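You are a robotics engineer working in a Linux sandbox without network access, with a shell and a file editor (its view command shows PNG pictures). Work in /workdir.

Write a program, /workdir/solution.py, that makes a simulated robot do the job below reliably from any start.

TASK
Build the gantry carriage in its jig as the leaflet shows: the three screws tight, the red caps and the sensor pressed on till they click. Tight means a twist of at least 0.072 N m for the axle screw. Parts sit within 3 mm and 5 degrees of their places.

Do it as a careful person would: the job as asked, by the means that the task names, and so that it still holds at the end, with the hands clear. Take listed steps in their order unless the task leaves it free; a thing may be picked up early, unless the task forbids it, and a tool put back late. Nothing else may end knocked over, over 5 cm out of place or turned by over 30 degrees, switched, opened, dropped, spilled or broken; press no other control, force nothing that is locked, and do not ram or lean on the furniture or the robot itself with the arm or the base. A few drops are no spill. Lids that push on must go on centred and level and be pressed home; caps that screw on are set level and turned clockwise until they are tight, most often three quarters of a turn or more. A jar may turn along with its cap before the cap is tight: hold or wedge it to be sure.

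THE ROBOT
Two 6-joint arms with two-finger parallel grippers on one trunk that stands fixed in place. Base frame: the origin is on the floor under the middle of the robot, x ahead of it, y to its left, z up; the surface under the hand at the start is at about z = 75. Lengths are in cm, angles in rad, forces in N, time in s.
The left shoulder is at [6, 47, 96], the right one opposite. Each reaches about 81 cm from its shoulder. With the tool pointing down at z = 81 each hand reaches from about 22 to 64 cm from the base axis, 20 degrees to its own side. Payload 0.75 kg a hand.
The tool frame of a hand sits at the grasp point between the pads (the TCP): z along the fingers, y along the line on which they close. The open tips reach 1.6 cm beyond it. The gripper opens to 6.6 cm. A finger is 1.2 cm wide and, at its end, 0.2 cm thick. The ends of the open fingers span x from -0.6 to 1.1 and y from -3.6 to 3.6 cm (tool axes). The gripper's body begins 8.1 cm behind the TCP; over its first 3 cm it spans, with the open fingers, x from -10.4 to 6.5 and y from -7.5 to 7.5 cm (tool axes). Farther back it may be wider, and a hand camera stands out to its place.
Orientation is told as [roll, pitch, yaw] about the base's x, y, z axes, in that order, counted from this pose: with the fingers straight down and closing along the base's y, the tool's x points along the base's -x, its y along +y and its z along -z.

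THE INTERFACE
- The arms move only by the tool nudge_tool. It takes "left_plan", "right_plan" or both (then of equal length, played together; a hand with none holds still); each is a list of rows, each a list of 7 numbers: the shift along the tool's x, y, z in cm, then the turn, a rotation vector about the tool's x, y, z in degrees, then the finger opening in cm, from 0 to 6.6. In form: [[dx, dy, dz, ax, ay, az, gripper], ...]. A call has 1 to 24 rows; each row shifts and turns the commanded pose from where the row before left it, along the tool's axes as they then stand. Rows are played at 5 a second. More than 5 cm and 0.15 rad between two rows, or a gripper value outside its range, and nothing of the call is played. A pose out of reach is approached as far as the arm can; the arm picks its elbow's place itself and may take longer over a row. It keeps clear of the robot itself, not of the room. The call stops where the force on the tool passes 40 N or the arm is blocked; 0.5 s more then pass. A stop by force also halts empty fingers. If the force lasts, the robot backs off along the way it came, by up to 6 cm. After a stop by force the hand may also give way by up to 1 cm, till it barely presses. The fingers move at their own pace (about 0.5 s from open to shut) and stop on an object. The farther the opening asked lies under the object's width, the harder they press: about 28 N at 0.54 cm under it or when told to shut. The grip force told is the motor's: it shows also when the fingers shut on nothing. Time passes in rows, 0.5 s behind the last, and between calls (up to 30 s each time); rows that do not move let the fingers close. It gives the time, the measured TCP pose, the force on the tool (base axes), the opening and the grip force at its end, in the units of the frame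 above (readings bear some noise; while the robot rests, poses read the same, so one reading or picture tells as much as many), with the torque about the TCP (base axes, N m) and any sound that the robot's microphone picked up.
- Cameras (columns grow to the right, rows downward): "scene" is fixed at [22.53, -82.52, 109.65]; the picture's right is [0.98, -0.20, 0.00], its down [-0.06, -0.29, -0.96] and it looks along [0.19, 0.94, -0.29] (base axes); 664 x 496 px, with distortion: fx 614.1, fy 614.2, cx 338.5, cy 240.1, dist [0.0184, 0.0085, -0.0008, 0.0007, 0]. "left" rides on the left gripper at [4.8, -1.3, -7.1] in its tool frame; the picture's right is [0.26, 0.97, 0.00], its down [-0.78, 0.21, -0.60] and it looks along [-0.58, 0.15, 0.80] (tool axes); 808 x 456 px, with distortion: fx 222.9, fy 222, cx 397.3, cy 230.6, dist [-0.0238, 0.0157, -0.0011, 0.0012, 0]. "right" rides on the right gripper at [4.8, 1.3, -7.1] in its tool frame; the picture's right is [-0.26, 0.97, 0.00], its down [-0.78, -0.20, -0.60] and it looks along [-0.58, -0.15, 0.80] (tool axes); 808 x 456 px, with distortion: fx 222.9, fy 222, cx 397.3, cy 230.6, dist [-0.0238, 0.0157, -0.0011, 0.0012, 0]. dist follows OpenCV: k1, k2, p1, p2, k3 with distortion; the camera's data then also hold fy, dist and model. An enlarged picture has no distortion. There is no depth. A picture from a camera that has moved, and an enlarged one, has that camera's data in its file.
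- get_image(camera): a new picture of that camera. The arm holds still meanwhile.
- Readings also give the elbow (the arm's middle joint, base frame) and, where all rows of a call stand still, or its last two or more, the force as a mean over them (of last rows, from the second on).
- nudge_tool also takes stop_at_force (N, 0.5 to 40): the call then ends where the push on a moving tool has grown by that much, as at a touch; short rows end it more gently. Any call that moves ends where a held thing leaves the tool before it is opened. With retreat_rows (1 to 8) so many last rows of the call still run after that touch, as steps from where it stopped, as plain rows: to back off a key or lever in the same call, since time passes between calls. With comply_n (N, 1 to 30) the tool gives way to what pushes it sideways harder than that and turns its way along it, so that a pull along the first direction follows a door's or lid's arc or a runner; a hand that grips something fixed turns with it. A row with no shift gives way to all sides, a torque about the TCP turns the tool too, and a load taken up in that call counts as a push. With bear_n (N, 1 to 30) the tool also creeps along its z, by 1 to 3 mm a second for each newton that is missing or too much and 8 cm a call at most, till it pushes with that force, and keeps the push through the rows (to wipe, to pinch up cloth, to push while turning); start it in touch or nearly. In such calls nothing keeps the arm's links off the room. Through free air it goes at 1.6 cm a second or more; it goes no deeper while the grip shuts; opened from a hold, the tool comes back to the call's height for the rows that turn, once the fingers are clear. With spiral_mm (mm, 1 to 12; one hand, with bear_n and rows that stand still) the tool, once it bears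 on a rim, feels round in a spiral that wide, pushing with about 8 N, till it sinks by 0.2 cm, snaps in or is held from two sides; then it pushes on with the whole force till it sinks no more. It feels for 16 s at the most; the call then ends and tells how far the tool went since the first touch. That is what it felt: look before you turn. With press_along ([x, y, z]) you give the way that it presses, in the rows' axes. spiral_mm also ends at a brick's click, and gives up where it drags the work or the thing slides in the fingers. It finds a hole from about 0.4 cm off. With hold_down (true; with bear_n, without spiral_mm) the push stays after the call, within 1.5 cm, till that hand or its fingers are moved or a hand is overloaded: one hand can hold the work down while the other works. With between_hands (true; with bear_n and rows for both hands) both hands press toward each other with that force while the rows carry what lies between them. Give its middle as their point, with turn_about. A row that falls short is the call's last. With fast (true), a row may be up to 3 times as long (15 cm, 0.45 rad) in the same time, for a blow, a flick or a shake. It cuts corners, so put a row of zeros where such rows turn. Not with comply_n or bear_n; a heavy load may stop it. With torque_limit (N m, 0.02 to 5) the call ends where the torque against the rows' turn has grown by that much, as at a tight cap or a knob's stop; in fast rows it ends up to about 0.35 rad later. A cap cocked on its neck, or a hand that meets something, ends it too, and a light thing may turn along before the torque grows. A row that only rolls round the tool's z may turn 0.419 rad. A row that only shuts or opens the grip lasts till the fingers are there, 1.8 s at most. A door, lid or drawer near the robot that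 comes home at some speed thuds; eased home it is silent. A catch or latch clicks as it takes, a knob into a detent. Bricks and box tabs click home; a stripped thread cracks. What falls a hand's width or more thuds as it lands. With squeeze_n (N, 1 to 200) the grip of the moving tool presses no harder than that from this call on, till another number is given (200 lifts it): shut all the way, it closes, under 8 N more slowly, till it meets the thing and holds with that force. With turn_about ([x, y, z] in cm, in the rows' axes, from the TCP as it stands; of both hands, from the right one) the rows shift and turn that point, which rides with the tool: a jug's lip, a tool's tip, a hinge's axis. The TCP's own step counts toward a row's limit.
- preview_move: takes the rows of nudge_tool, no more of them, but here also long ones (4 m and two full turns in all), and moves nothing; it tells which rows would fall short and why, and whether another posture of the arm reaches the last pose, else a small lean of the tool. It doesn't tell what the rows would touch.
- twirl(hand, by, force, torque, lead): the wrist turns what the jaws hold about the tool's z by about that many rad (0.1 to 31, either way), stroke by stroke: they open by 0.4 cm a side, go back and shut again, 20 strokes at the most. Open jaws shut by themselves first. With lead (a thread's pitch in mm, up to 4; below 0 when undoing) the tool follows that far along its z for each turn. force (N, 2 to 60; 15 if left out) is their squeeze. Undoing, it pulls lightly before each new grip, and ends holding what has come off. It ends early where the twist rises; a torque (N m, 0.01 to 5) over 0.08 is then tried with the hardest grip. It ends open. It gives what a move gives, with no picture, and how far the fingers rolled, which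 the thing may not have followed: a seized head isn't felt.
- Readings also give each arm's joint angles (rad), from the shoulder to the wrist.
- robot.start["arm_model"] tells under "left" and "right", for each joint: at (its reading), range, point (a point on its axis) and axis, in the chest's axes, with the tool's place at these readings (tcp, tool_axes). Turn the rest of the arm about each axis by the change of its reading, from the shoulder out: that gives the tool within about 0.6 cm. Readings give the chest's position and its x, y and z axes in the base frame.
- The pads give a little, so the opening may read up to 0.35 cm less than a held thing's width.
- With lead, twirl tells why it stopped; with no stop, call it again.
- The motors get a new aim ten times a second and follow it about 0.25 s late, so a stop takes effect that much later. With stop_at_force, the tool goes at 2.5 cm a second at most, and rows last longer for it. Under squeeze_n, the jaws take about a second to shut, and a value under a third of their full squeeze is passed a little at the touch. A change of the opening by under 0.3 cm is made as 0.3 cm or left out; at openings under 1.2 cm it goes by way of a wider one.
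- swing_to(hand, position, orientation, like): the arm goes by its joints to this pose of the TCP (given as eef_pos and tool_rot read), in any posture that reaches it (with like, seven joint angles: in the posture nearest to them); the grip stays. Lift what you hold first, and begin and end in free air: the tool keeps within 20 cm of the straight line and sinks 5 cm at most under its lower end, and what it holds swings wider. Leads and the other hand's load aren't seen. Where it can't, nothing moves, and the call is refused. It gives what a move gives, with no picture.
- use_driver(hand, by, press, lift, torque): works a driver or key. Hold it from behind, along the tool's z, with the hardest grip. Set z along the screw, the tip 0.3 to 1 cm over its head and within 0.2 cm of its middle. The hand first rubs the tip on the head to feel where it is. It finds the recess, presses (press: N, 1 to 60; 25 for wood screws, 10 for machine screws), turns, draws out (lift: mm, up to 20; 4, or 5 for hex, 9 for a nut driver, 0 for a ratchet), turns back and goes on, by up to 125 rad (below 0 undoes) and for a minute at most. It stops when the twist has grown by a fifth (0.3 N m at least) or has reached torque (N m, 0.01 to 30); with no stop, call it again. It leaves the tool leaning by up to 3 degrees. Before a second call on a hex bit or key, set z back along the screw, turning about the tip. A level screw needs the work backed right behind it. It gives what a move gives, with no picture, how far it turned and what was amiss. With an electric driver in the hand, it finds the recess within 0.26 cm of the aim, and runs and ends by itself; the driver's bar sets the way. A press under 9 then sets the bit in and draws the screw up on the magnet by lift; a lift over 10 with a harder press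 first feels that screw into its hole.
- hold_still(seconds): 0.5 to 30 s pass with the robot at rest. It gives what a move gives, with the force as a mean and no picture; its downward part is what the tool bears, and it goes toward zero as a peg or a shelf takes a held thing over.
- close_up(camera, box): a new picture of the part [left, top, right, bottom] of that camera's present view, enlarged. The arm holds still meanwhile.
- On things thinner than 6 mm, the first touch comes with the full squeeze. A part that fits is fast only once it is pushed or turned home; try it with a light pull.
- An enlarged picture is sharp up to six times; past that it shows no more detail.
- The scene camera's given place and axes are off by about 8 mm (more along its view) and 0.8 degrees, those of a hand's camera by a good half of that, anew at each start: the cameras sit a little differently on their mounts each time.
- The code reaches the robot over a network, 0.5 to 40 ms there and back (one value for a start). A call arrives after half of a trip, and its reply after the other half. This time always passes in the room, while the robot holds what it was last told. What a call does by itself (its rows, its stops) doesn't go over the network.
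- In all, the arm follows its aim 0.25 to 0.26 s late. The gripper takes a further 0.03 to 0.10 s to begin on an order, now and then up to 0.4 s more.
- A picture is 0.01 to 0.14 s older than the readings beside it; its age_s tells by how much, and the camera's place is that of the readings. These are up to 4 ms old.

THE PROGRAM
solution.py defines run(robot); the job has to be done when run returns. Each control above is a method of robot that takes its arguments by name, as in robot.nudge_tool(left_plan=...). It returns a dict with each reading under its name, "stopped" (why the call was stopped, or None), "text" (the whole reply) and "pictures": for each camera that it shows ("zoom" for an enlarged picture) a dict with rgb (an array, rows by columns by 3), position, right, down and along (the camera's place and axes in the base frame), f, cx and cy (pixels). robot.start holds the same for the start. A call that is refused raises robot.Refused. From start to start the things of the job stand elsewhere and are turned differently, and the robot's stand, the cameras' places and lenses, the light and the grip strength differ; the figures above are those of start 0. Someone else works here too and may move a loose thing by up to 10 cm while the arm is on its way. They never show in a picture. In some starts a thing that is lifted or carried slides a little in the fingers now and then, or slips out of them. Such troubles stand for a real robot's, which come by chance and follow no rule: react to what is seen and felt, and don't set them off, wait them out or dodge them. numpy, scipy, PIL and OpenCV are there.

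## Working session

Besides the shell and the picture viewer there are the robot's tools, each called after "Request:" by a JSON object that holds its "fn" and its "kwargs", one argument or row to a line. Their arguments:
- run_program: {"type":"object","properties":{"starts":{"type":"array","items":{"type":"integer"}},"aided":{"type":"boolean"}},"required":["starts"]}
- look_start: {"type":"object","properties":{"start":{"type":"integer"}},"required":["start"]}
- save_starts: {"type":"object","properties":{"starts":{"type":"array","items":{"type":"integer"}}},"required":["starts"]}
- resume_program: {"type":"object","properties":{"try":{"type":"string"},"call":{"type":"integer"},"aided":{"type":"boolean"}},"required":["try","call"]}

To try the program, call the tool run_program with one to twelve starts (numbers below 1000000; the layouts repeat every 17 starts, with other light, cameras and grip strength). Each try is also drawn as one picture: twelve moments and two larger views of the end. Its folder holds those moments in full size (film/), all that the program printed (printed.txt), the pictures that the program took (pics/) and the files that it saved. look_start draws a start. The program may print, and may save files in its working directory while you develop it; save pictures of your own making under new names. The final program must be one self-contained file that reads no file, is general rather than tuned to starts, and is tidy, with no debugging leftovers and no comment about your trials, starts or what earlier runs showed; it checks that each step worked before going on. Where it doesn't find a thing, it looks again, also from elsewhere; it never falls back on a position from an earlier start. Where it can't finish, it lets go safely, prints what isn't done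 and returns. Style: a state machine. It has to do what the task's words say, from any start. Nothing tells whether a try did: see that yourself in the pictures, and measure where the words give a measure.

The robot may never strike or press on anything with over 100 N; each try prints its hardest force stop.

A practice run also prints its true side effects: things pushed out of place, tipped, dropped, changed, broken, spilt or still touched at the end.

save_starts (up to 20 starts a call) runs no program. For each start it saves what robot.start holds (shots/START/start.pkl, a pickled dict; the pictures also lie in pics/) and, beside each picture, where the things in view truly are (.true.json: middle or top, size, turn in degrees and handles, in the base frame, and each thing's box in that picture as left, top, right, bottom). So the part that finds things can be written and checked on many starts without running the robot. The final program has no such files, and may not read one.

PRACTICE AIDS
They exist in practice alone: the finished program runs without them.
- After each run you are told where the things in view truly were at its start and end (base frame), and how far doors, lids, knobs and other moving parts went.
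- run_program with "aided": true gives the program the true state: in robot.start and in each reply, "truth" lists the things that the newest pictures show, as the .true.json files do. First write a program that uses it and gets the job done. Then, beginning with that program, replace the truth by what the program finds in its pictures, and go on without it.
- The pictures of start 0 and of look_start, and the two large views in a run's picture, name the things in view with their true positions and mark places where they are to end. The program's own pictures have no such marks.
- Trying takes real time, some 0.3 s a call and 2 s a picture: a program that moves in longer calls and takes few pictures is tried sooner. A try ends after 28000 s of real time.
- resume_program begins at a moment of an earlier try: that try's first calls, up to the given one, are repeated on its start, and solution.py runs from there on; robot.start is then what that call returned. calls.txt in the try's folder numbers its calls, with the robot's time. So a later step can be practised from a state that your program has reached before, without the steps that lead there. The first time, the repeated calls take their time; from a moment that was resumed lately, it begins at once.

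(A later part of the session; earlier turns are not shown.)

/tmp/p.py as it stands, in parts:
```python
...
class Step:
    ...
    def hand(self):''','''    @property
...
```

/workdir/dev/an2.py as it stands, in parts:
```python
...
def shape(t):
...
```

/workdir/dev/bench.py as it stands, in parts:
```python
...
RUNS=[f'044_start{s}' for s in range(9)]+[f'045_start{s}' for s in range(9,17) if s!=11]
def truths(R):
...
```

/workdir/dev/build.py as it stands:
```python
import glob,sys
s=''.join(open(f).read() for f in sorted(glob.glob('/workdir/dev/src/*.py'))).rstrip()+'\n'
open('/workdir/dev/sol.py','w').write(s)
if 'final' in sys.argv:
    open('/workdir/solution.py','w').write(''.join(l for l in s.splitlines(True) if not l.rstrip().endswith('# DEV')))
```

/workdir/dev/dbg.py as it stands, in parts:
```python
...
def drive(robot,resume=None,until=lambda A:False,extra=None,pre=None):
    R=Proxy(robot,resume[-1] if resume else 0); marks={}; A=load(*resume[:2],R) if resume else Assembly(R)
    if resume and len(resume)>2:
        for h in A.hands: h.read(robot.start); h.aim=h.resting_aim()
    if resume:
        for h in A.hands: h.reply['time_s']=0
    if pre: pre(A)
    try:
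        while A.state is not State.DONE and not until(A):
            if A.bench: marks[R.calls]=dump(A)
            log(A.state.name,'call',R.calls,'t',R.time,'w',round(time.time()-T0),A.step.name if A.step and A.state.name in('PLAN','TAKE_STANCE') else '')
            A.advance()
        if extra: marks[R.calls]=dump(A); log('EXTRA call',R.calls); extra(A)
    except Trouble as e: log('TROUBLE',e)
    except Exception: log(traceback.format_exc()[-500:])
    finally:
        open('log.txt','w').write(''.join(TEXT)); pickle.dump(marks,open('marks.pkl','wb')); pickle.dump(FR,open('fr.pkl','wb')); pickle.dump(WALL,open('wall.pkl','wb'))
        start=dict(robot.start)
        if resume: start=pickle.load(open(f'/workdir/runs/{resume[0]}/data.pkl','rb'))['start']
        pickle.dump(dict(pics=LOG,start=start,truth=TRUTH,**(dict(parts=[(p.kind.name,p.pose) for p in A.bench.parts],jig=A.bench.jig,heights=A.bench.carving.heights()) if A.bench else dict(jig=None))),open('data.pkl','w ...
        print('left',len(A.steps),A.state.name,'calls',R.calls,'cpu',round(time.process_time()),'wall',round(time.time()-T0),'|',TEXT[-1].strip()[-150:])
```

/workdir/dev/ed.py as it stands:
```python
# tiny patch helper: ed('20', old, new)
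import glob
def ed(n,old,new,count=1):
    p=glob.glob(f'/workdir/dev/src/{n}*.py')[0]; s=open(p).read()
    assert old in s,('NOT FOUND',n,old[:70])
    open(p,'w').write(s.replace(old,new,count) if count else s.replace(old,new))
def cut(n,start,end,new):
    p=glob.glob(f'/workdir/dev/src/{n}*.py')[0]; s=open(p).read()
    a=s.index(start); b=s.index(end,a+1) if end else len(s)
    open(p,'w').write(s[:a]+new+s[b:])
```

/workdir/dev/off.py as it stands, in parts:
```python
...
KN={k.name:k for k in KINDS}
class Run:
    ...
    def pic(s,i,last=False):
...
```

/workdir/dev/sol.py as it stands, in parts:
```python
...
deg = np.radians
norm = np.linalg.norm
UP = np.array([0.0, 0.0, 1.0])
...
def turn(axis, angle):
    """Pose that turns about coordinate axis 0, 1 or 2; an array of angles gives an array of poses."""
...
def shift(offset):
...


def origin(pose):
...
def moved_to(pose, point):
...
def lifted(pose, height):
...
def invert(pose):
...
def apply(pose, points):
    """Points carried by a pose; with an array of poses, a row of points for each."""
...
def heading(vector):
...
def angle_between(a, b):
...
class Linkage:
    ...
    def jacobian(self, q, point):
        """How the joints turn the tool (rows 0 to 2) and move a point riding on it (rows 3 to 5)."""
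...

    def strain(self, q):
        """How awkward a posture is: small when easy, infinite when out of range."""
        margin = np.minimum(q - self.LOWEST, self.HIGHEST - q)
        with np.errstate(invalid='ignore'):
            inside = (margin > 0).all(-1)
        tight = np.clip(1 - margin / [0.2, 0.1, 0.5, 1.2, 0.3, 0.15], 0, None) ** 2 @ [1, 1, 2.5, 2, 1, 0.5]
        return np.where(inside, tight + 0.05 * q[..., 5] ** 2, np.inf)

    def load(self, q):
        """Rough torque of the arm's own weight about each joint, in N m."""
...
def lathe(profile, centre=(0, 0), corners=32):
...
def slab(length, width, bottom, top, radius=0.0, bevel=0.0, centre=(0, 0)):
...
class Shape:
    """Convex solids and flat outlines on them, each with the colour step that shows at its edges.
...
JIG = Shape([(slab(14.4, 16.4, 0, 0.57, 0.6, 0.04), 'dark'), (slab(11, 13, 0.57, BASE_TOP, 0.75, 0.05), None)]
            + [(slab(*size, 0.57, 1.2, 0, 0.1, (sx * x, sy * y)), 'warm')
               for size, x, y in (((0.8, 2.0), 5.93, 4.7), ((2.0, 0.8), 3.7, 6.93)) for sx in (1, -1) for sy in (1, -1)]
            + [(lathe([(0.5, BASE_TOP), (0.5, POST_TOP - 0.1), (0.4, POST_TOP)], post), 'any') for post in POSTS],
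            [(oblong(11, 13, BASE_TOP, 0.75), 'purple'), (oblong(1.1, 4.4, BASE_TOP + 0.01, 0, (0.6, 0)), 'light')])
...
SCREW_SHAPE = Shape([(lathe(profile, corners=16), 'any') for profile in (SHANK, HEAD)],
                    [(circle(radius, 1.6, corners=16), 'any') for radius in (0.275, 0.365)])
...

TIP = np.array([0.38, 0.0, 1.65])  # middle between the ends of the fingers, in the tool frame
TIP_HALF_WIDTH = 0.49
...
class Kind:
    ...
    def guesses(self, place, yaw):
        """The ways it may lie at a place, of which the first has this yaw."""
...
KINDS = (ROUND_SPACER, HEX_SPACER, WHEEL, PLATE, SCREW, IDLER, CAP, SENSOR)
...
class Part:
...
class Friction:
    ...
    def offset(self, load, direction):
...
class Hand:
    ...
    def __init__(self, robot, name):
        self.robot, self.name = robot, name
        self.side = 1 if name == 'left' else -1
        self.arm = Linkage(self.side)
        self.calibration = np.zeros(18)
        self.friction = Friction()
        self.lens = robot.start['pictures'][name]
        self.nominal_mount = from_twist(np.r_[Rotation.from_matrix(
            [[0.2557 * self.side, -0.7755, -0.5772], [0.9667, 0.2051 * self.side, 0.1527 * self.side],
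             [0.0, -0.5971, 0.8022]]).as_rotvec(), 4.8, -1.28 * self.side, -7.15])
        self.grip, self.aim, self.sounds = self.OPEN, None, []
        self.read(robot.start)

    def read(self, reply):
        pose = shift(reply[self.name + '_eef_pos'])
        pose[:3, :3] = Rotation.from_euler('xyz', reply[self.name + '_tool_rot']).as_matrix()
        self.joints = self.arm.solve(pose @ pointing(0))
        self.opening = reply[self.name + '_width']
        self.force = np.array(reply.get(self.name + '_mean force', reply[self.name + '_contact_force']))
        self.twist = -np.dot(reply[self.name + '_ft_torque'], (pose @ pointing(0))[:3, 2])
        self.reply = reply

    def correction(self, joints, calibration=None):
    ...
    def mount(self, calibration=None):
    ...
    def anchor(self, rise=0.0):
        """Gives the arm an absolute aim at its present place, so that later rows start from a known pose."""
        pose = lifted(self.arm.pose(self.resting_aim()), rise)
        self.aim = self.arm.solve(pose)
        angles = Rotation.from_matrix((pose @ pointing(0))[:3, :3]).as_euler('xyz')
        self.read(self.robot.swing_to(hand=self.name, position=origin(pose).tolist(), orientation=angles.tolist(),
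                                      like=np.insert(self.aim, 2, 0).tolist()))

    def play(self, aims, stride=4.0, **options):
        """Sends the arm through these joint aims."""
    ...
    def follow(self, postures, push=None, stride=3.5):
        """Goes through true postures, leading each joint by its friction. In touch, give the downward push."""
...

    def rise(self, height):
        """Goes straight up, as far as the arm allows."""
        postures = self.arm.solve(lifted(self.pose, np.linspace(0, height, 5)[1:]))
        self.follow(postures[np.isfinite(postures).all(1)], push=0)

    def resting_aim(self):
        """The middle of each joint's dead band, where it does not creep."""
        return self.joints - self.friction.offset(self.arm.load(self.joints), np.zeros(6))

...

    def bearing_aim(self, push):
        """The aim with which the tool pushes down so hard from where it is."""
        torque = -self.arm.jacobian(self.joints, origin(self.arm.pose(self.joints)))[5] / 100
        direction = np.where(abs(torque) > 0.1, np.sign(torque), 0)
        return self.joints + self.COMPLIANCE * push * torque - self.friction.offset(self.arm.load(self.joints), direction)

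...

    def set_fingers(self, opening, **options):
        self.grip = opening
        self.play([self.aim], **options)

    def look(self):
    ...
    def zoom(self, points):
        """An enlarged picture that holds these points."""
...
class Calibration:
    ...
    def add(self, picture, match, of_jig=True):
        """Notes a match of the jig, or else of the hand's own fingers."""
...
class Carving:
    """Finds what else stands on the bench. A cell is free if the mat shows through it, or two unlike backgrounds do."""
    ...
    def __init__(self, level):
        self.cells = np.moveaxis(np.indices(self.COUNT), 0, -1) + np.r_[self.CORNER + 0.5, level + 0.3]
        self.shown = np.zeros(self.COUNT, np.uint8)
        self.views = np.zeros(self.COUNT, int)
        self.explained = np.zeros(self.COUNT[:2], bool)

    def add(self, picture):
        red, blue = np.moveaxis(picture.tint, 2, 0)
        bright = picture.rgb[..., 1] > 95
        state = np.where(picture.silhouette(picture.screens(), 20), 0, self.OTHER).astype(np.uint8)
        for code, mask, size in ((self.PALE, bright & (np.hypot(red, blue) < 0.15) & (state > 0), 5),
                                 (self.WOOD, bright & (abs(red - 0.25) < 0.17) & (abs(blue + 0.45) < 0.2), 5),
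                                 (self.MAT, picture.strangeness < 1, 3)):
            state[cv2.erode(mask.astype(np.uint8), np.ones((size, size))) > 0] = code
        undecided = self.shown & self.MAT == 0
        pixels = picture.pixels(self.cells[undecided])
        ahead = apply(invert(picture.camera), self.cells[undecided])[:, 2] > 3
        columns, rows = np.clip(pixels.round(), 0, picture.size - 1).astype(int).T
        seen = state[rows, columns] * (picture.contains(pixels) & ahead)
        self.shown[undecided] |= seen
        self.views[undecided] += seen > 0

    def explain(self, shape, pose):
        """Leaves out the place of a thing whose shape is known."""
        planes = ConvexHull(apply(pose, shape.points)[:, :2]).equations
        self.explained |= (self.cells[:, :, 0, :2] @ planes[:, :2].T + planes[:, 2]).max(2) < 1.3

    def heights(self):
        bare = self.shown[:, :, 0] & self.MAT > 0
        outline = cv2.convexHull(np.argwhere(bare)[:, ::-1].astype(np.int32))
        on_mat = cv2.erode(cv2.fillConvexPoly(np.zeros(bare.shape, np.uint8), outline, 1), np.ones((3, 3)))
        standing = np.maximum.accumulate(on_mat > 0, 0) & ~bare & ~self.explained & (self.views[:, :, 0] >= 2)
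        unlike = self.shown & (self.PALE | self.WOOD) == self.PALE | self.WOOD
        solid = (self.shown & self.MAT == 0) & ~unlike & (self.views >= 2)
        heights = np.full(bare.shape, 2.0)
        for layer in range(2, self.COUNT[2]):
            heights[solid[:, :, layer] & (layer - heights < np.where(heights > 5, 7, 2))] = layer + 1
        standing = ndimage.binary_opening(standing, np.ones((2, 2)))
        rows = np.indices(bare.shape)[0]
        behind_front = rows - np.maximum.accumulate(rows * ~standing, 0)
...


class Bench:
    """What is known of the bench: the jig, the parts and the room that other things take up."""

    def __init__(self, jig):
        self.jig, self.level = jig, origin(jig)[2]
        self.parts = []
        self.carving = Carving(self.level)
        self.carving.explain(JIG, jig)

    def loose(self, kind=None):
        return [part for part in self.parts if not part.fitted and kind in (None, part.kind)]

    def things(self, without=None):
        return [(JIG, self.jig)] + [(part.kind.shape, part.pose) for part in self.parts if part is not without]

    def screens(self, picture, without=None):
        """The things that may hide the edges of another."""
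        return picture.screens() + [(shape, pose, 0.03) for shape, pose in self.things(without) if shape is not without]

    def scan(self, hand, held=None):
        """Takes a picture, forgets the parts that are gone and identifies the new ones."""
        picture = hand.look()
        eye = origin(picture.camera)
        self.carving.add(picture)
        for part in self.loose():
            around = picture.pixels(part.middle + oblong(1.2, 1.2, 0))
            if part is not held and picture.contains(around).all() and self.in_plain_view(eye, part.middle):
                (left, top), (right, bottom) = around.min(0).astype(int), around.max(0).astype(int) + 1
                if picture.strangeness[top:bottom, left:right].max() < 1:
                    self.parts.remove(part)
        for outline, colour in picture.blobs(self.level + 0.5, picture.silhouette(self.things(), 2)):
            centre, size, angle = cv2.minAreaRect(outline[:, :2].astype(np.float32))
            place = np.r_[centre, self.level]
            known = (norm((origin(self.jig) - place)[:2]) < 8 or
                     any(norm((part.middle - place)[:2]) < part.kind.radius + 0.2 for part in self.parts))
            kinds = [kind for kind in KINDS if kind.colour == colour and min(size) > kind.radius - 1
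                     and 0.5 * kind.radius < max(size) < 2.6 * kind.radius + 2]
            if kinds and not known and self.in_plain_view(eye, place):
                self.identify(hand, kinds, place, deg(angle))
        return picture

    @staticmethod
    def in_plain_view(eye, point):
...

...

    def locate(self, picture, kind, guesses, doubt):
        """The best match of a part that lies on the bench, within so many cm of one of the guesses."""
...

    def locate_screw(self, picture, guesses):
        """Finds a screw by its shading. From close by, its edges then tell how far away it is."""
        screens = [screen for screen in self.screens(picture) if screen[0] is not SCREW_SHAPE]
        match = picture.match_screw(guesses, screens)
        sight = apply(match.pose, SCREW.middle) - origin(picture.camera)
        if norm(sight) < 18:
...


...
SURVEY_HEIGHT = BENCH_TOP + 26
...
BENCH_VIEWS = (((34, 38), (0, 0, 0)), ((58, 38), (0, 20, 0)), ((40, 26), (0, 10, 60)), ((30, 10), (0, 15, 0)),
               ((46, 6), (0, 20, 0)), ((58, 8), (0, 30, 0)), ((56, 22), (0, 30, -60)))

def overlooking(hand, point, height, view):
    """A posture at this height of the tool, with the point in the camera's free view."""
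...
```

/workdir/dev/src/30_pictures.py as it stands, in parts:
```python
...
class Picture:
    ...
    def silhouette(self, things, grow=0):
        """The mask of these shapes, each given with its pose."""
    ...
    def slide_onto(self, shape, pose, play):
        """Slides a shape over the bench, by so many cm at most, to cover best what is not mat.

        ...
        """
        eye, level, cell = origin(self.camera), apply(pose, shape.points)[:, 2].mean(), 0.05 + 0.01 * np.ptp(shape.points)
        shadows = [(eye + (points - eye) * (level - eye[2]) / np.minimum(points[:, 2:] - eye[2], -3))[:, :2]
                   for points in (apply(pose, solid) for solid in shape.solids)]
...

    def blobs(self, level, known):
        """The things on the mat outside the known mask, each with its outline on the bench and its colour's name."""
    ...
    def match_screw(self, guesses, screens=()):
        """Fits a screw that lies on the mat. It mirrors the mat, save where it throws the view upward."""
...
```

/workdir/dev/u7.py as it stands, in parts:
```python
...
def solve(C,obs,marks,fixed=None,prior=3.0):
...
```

```bash
cd /workdir/dev; cp -r src src_bak_0500; cat > p1.py <<'EOF'
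from ed import *
# kinematics
ed('10','''    def strain(self, q):''','''    def raised(self, q, height):
        """The posture with the tool so much higher, leaning outward where the arm would be too short."""
        pose = self.pose(q)
        outward = turn(2, heading(origin(pose) - self.shoulder))
        leans = outward @ turn(1, -deg(np.arange(40))) @ invert(outward)
        postures = self.solve(moved_to(leans @ pose, origin(pose) + height * UP))
        return postures[np.argmax(postures[:, 2] > min(q[2], self.LOWEST[2]) - 0.01)]

    def strain(self, q):''')
cut('40','        pose = lifted(self.arm.pose(self.resting_aim()), rise)','        angles = Rot','''        self.aim = self.arm.raised(self.resting_aim(), rise)
        pose = self.arm.pose(self.aim)
''')
cut('40','    def rise(self, height):','    def resting_aim','''    def rise(self, height):
        self.follow([self.arm.raised(self.posture, part) for part in np.linspace(0, height, 5)[1:]], push=0)

''')
cut('40','    def bearing_aim(self, push):','    def set_fingers','''    def bear(self, force, rows=1):
        """Pushes with the fingertips from where they are, building the force up over so many rows."""
        torque = force @ self.arm.jacobian(self.joints, apply(self.arm.pose(self.joints), TIP))[3:] / 100
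        direction = np.where(abs(torque) > 0.013 * norm(force) + 0.08, np.sign(torque), 0)
        aim = self.joints + self.COMPLIANCE * torque - self.friction.offset(self.arm.load(self.joints), direction)
        self.play(np.linspace(self.aim, aim, rows + 1)[1:])

    def spin(self, angle, step=0.41, **options):
        """Rolls the tool about its own axis. Returns what stopped it, if anything did."""
        count = 1 + int(abs(angle) / step)
        rows = count * [[0, 0, 0, 0, 0, np.degrees(angle) / count, self.grip]]
        self.read(self.robot.nudge_tool(**{self.name + '_plan': rows}, **options))
        self.aim = self.aim + np.eye(6)[5] * self.arm.sign * angle
        return self.reply['stopped']

''')
ed('40','self.grip, self.aim, self.sounds = self.OPEN, None, []','self.grip, self.aim, self.clicks = self.OPEN, None, 0')
ed('40','''        self.reply = reply
''','''        self.clicks += 'click' in reply['text'].lower()
        self.reply = reply
''')
# fixtures
ed('20','''TIP = np.array([0.38''','''# The stand with its two drivers and the screw bar are not needed, but they are in the way.
STAND_SHAPE = Shape([(solid, None) for solid in (
    slab(6.9, 19, 0, 7), slab(3.7, 3.9, 12, 22.4, centre=(-0.3, 4.25)), slab(6.6, 0.9, 12, 13, centre=(-0.3, 4.25)),
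    lathe([(1.3, 10), (1.3, 12)], (-0.1, 4.2), 12), lathe([(1.4, 10), (1.4, 19.3)], (0, -4), 12))])
BAR_SHAPE = Shape([(slab(3.2, 12.5, 0, 1.7), None), (slab(2, 15.6, 0, 0.3), None)])
JIG_FITTINGS = ((STAND_SHAPE, shift([12.0, -25.0, 0])), (BAR_SHAPE, shift([3.0, -20.5, 0])))

TIP = np.array([0.38''')
ed('30','0.05 + 0.01 * np.ptp(shape.points)','0.05 + 0.005 * np.ptp(shape.points)')
EOF
python3 p1.py; python3 build.py; python3 u6.py 044_start3 | cut -c1-260 | head -16; python3 - <<'EOF'
import pickle
d=pickle.load(open('/workdir/shots/0/start.pkl','rb')); print(d['text'][:1500]); print([k for k in d])
EOF
```

```text
10  sc(-0.1 -0.1|2 10) pl(0.0 -0.1|0 7) sp(-0.1 -0.1|1 9) wh(0.0 0.0|0 0) sp(0.0 0.0|0 0) sp(0.0 0.0|0 0) sp(0.0 0.0|-0 -0) wh(0.0 0.0|0 0)
14  wh(-0.1 -0.1|0 7) sp(0.1 -0.1|0 6) sp(0.1 -0.2|0 7) sp(0.1 -0.5|1 6) wh(0.1 -0.4|0 7) id(0.1 -0.5|0 9)
18  sc(-1.4 1.3|0 2) pl(0.0 0.1|0 10) wh(-0.1 0.3|0 7) sp(0.1 0.3|0 7) sp(0.0 0.3|0 7) sp(0.0 -0.1|1 8) wh(0.1 0.3|0 5) sp(0.0 0.0|0 0) id(0.0 0.0|0 0)
21  sc(-0.2 0.1|2 9) pl(-0.1 0.0|0 8) wh(-0.3 0.2|0 7) sp(-0.1 0.4|0 7) sp(-0.1 0.4|0 6) sp(-0.1 0.1|1 8) sc(0.0 0.0|0 0) wh(-0.3 0.1|0 5) sp(0.0 0.0|0 0) id(0.0 0.0|0 0) sc(0.0 0.0|0 0) sp(0.0 0.0|0 0)
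22  wh(-0.2 0.2|0 8) sp(-0.1 0.4|0 7) sp(-0.2 0.3|0 7) sp(-0.1 0.0|1 9) sc(-0.1 -0.1|5 10) wh(-0.1 0.0|0 6) sp(-0.3 0.1|1 4) id(-0.1 0.4|0 4) sc(0.4 0.0|5 10) sp(0.2 -0.2|1 9)
27  wh(-0.2 0.1|0 8) sp(-0.2 0.2|0 7) sp(-0.2 0.1|0 7) sp(-0.1 -0.2|0 9) wh(-0.1 -0.1|0 7) sp(-0.1 -0.2|1 8) id(-0.1 0.0|0 8) sc(0.3 -0.1|4 10) sp(0.2 -0.4|1 9)
30  pl(0.0 -0.1|0 6) sp(-0.1 -0.1|0 9) wh(-0.4 -0.2|0 5) sp(0.0 0.0|0 6) sp(0.0 0.0|0 7) sp(0.0 -0.3|1 9) wh(0.1 -0.3|0 7)
31  sc(-0.4 -0.1|2 9) sp(-0.6 -0.2|1 5) id(-0.1 -0.1|0 8) sc(0.0 0.0|3 9) sp(-0.2 0.1|2 9)
36  sp(-0.9 0.4|0 3)
37  sc(0.0 0.0|0 0) sc(-0.2 -0.2|6 8) sp(0.0 0.0|0 0) id(0.0 0.0|0 0) id(0.1 -0.2|0 8) sc(0.2 -0.1|5 9) sp(-1.1 -1.4|0 2)
39  sc(-0.4 0.1|7 10) sc(-0.2 -0.1|2 9) sp(-0.4 -0.2|1 5) id(0.0 0.0|0 0) id(0.3 -0.3|0 9) sc(0.2 0.0|5 10) sp(0.1 0.0|1 8)
42  sc(-0.3 0.0|4 10) sp(0.0 0.0|0 0) sp(-0.2 0.2|1 8) wh(-0.8 0.1|0 1) sp(-0.1 -0.1|1 8) id(-1.4 0.1|0 2) sc(0.4 0.1|4 8) sp(0.2 -0.1|1 9)
43  sp(-0.3 0.0|2 9) wh(-0.3 -0.3|0 6) sp(-0.2 -0.2|1 8) id(-0.4 0.5|0 8)
44 
0.004479967137818695
time_s: 0.0
left_eef_pos: [32.88, 13.03, 101.99]
left_tool_rot: [0.017, 0.012, -0.004]
left_contact_force: [-0.5, 0.3, -0.4]
left_ft_torque: [0.03, -0.01, 0.03]
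left_width: 6.6
left_grip_force: 0.1
left_joint angles: [0.901, 0.272, 0.0, 1.344, 0.0, 1.546, 0.897]
left_elbow: [14.62, 36.21, 123.29]
right_eef_pos: [33.02, -12.52, 104.47]
right_tool_rot: [-0.019, 0.014, 0.003]
right_contact_force: [0.8, -1.0, -0.8]
right_ft_torque: [0.01, 0.04, 0.01]
right_width: 6.6
right_grip_force: 0.0
right_joint angles: [0.906, 0.291, 0.0, 1.232, 0.0, 1.642, 0.901]
right_elbow: [14.8, -35.71, 123.0]
chest position: [0.01, 0.01, 96.01]
chest axes: [[1.0, 0.0, 0.0], [0.0, 1.0, 0.0], [0.0, 0.0, 1.0]]
['stopped', 'text', 'time_s', 'left_eef_pos', 'left_tool_rot', 'left_contact_force', 'left_ft_torque', 'left_width', 'left_grip_force', 'left_joint angles', 'left_elbow', 'right_eef_pos', 'right_tool_rot', 'right_contact_force', 'right_ft_torque', 'right_width', 'right_grip_force', 'right_joint angles', 'right_elbow', 'chest position', 'chest axes', 'pictures', 'arm_model']
```

```bash
cd /workdir/dev; cat > p2.py <<'EOF'
from ed import *
ed('30','''        eye, level, cell = origin(self.camera), apply(pose, shape.points)[:, 2].mean(), 0.05 + 0.005 * np.ptp(shape.points)
''','''        eye, level = origin(self.camera), apply(pose, shape.solids[0])[:, 2].mean()
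        cell = min(0.05 + 0.01 * np.ptp(shape.points), 0.2)
''')
ed('30','np.minimum(points[:, 2:] - eye[2], -3))[:, :2]','np.minimum(points[:, 2:] - eye[2], 0.3 * (level - eye[2])))[:, :2]')
cut('60','    def add(self, picture):','        undecided','''    def add(self, picture, known):
        """Notes what shows through each cell, leaving out the mask of the known things."""
        red, blue = np.moveaxis(picture.tint, 2, 0)
        telling = ~known & ~picture.silhouette(picture.screens(), 20)
        bright = telling & (picture.rgb[..., 1] > 95)
        state = (self.OTHER * telling).astype(np.uint8)
        for code, mask, size in ((self.PALE, bright & (np.hypot(red, blue) < 0.15), 5),
                                 (self.WOOD, bright & (abs(red - 0.25) < 0.17) & (abs(blue + 0.45) < 0.2), 5),
                                 (self.MAT, picture.strangeness < 1, 3)):
            state[cv2.erode(mask.astype(np.uint8), np.ones((size, size))) > 0] = code
''')
cut('60','    def explain(self','    def heights','')
ed('60','''        self.explained = np.zeros(self.COUNT[:2], bool)
''','')
ed('60',' & ~bare & ~self.explained & (self.views',' & ~bare & ~explained & (self.views')
ed('60','''    def heights(self):
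''','''    def heights(self, things):
        """How high it may be on each square of the bench, apart from the places of these known things."""
        explained = np.zeros(self.COUNT[:2], bool)
        for shape, pose in things:
            planes = ConvexHull(apply(pose, shape.points)[:, :2]).equations
            explained |= (self.cells[:, :, 0, :2] @ planes[:, :2].T + planes[:, 2]).max(2) < 1.3
''')
ed('65','bench.carving.heights()','bench.carving.heights(bench.things())')
cut('60','class Bench:','    def locate(self','''class Bench:
    """What is known of the bench: the jig and its fittings, the parts and the room that other things take up."""

    def __init__(self, jig):
        self.jig, self.level = jig, origin(jig)[2]
        self.fittings = {shape: jig @ place for shape, place in JIG_FITTINGS}
        self.parts = []
        self.carving = Carving(self.level)
        self.jig_slide = np.eye(4)  # how the last scan saw the jig displaced

    def loose(self, kind=None):
        return [part for part in self.parts if not part.fitted and kind in (None, part.kind)]

    def things(self, without=None, jig_slide=np.eye(4)):
        return [(JIG, jig_slide @ self.jig), *self.fittings.items()] + [
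            (part.kind.shape, jig_slide @ part.pose if part.fitted else part.pose)
            for part in self.parts if part is not without]

    def screens(self, picture, without=None):
        """The things that may hide the edges of another."""
        return picture.screens() + [(shape, pose, 0.03) for shape, pose in self.things() if shape is not without]

    @staticmethod
    def in_plain_view(eye, point):
        return norm(eye - point) < 46 and angle_between(eye - point, UP) < deg(52)

    def follow(self, picture):
        """Puts the known things where this picture shows them, and forgets those that are gone."""
        eye = origin(picture.camera)
        self.jig_slide = shift(picture.slide_onto(JIG, self.jig, 1.0)[0])
        for shape, place in JIG_FITTINGS:
            if shape in self.fittings:
                slide, inside, _ = picture.slide_onto(shape, self.jig @ place, 1.2)
                self.fittings[shape] = shift(slide) @ self.jig @ place
                if inside > 0.6:
                    del self.fittings[shape]
        for part in self.loose():
            if self.in_plain_view(eye, part.middle):
                slide, inside, around = picture.slide_onto(part.kind.shape, part.pose, 1.2)
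                if inside > 0.9:
                    self.parts.remove(part)
                elif around > 0.45:
                    part.pose = shift(slide) @ part.pose

    def scan(self, hand):
        """Takes a picture with an empty hand, follows the known things and identifies the new ones."""
        picture = hand.look()
        self.follow(picture)
        known = picture.silhouette(self.things(jig_slide=self.jig_slide), 2)
        for outline, colour in picture.blobs(self.level + 0.5, known):
            centre, size, angle = cv2.minAreaRect(outline[:, :2].astype(np.float32))
            place = np.r_[centre, self.level]
            taken = any(norm((part.middle - place)[:2]) < part.kind.radius + 0.2 for part in self.loose())
            kinds = [kind for kind in KINDS if kind.colour == colour and min(size) > kind.radius - 1
                     and 0.5 * kind.radius < max(size) < 2.6 * kind.radius + 2]
            if kinds and not taken and self.in_plain_view(origin(picture.camera), place):
                self.identify(hand, kinds, place, deg(angle))
        self.carving.add(picture, picture.silhouette(self.things(jig_slide=self.jig_slide), 4))

    def identify(self, hand, kinds, place, yaw):
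        """Tries these kinds of part on an enlarged picture of a place. One that fits must lie free on the mat."""
        picture = hand.zoom(place + lathe([(kinds[-1].radius + 1, z) for z in (0, 2)]))
        for kind in kinds:
            match = self.locate(picture, kind, kind.guesses(place, yaw), 1.0)
            found = Part(kind, match.pose)
            around = picture.slide_onto(kind.shape, match.pose, 0)[2]
            print('    identify %s %.2f %.2f' % (kind.name, match.score, around), found.middle)  # DEV
            if match.score > 0.62 and around > 0.45:
                self.parts = [part for part in self.parts if part.fitted or norm(part.middle - found.middle) > 0.9]
                self.parts.append(found)
                return

''')
ed('60','''        screens = [screen for screen in self.screens(picture) if screen[0] is not SCREW_SHAPE]
        match = picture.match_screw(guesses, screens)
''','''        others = [thing for thing in self.things(jig_slide=self.jig_slide) if thing[0] is not SCREW_SHAPE]
        match = picture.match_screw(guesses, picture.screens() + others)
''')
ed('80','''((46, 6), (0, 20, 0)), ((58, 8), (0, 30, 0)), ((56, 22), (0, 30, -60)))''','''((46, 6), (0, 20, 0)), ((58, 8), (0, 30, 0)), ((56, 22), (0, 30, -60)), ((68, 20), (0, 25, 90)),
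               ((66, 36), (0, 12, 90)), ((40, 24), (0, 0, 90)), ((26, 30), (0, 0, 90)))''')
EOF
python3 p2.py; python3 build.py; sed -i 's/A.bench.carving.heights()/A.bench.carving.heights(A.bench.things())/' dbg.py
cat > v1.py <<'EOF'
from bench import *
for run in RUNS[:17]:
    R=Run(run); T=truths(R); B=Bench(R.D['jig'])
    B.parts=[Part(KN[n],p) for n,p in R.D['parts'] if any(t['name']==n and norm((t['centre']-apply(p,KN[n].middle))[:2])<1.0 for t in T) or n in('home sensor','idler cap')]
    n0=len(B.parts); out=[]
    B.identify=lambda hand,kinds,place,yaw: out.append('%d:%s(%.0f %.0f)'%(i,kinds[-1].name.split()[-1][:2],*place[:2]))
    t0=time.time(); W=[i for i,p in enumerate(R.L) if np.any(p['data'].get('dist',0)) and p['cal'].any()]
    for i in W:
        P=R.pic(i); P.hand.look=lambda:P; B.scan(P.hand)
    print(run,n0,len(B.parts),len(B.fittings),'%.2fs'%((time.time()-t0)/len(W)),' '.join(out))
h=R.H['left']
for place,view in BENCH_VIEWS:
    q=overlooking(h,np.r_[place,75],SURVEY_HEIGHT,view); print(place,q,h.arm.strain(q),origin(h.arm.pose(q)@h.mount()))
EOF
python3 v1.py
```

```text
044_start0 18 18 2 0.07s 42:sc(41 -14) 42:sc(41 -13) 43:sc(52 -13) 43:sc(59 -29) 43:sc(59 -27)
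044_start1 17 17 2 0.07s 35:id(59 -20) 44:sc(59 -23)
044_start2 18 18 2 0.07s 31:sc(60 -4) 38:id(59 -11) 42:sc(60 -3) 44:sc(51 -12)
044_start3 16 16 2 0.07s 22:ca(51 -10) 27:ca(51 -10) 31:se(51 -18) 39:ca(51 -10) 42:ca(51 -10) 42:wh(61 -6) 43:ca(51 -10) 43:sc(61 -5)
044_start4 18 18 2 0.07s 40:sc(37 -20)
044_start5 7 7 2 0.07s 10:sc(31 14) 10:sc(32 23) 10:sc(38 24) 10:sc(44 49) 17:sc(53 10) 17:wh(53 22) 17:sp(54 29) 17:sc(53 42) 17:sp(60 11) 17:wh(60 47) 24:sp(54 29) 24:sc(32 24) 24:sc(38 24) 24:wh(54 23) 24:sc(31 14) 24:sp(60 12) 24:sc(31 6) 25:sc(32 24) 25:sc(38 24) 25:sc(31 14) 25:sp(54 29) 25:wh(54 22) 25:sc(54 10) 27:sp(54 29) 27:wh(54 23) 27:sc(54 10) 27:sp(60 12) 30:sc(54 10) 30:sp(60 12) 31:pl(42 34) 31:sp(60 11) 31:wh(54 23) 31:sp(54 29) 31:wh(54 42) 31:sc(44 49) 39:sc(31 14) 42:sc(70 -17)
044_start6 19 19 2 0.08s 14:sc(60 11) 51:sc(58 -7) 52:sc(57 -8) 52:sc(66 -34)
044_start7 18 18 2 0.07s 43:sc(52 -13)
044_start8 8 8 2 0.07s 10:pl(39 23) 10:sc(44 34) 14:wh(54 18) 16:sc(44 34) 16:pl(39 23) 16:wh(54 18) 17:sc(44 34) 17:sp(36 6) 17:sc(45 9) 17:wh(53 18) 21:sp(36 6) 21:sc(46 9) 21:sc(53 18) 21:wh(55 5) 25:sc(53 18) 25:wh(56 5) 25:sc(61 -5) 28:wh(54 18) 28:sc(44 34) 29:se(35 -26) 35:sp(59 -12) 37:se(35 -26) 37:sp(60 -12) 40:se(35 -26) 43:sp(36 6) 43:wh(46 9) 43:sp(60 -12) 43:sc(65 -16) 43:sc(61 -5) 45:wh(46 9) 45:sp(60 -12) 45:wh(55 5) 45:sc(61 -5) 45:sc(65 -16) 46:sp(59 -12) 46:sc(65 -16)
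045_start9 18 18 2 0.07s 16:sc(21 -3) 39:sc(48 -25) 42:sc(41 -23)
045_start10 17 17 2 0.07s 20:sc(43 16) 26:se(46 -39) 32:id(59 -32)
045_start12 18 18 2 0.08s 35:sc(58 -21) 35:sp(60 -18) 35:sc(58 -32) 35:sc(58 -34) 35:sc(59 -37)
045_start13 17 17 2 0.08s 10:wh(40 35) 22:sc(32 -7) 39:sc(40 35) 40:sc(52 -25) 48:sc(46 -20)
045_start14 16 16 2 0.07s 31:se(46 -19) 35:se(46 -19) 37:se(46 -19) 38:se(46 -19)
045_start15 17 17 2 0.07s 34:se(47 -19) 37:se(47 -19) 39:se(47 -19) 39:sc(60 -36)
045_start16 18 18 2 0.07s 
(34, 38) [ 0.27 -0.15  1.91  0.    1.38 -0.04] 8.071727396971064e-05 [ 30.23  39.21 108.04]
(58, 38) [ 0.14  0.08  1.68  0.01  1.03 -0.04] 7.017383364204374e-05 [ 42.65  40.66 105.79]
(40, 26) [ 0.57 -0.06  1.82 -0.    1.21 -1.03] 0.05303868678228867 [ 35.25  32.98 107.28]
(30, 10) [ 0.96 -0.07  1.84  0.01  1.11 -0.04] 8.273251134087902e-05 [ 23.15  20.57 106.42]
(46, 6) [ 0.77  0.23  1.48  0.01  1.08 -0.03] 5.3733179281962806e-05 [ 35.12  17.15 105.79]
(58, 8) [ 0.61  0.2   1.58  0.02  0.85 -0.04] 7.744684320715693e-05 [ 40.36  21.23 104.43]
(56, 22) [ 0.42 -0.15  2.    0.03  0.77  0.99] 0.04857319482861192 [ 35.78  27.76 106.3 ]
(68, 20) [ 0.43  0.45  1.16 -0.01  1.09 -1.54] 0.11934626204064161 [ 56.06  29.8  106.86]
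(66, 36) [ 0.21  0.65  0.78 -0.01  1.5  -1.55] 1.2765230072960143 [ 59.9   41.19 107.63]
(40, 24) [ 0.63  0.22  1.45 -0.    1.47 -1.54] 0.11835583025073626 [ 42.22  27.28 108.04]
(26, 30) [ 0.75 -0.26  2.02 -0.    1.38 -1.52] 0.11570256002189652 [ 28.57  33.02 108.04]
```

```bash
cd /workdir; dev/rs 0 0 "A.state is State.NEXT_STEP" "LIMIT[0]=3000"
```

```text
(no output)
```

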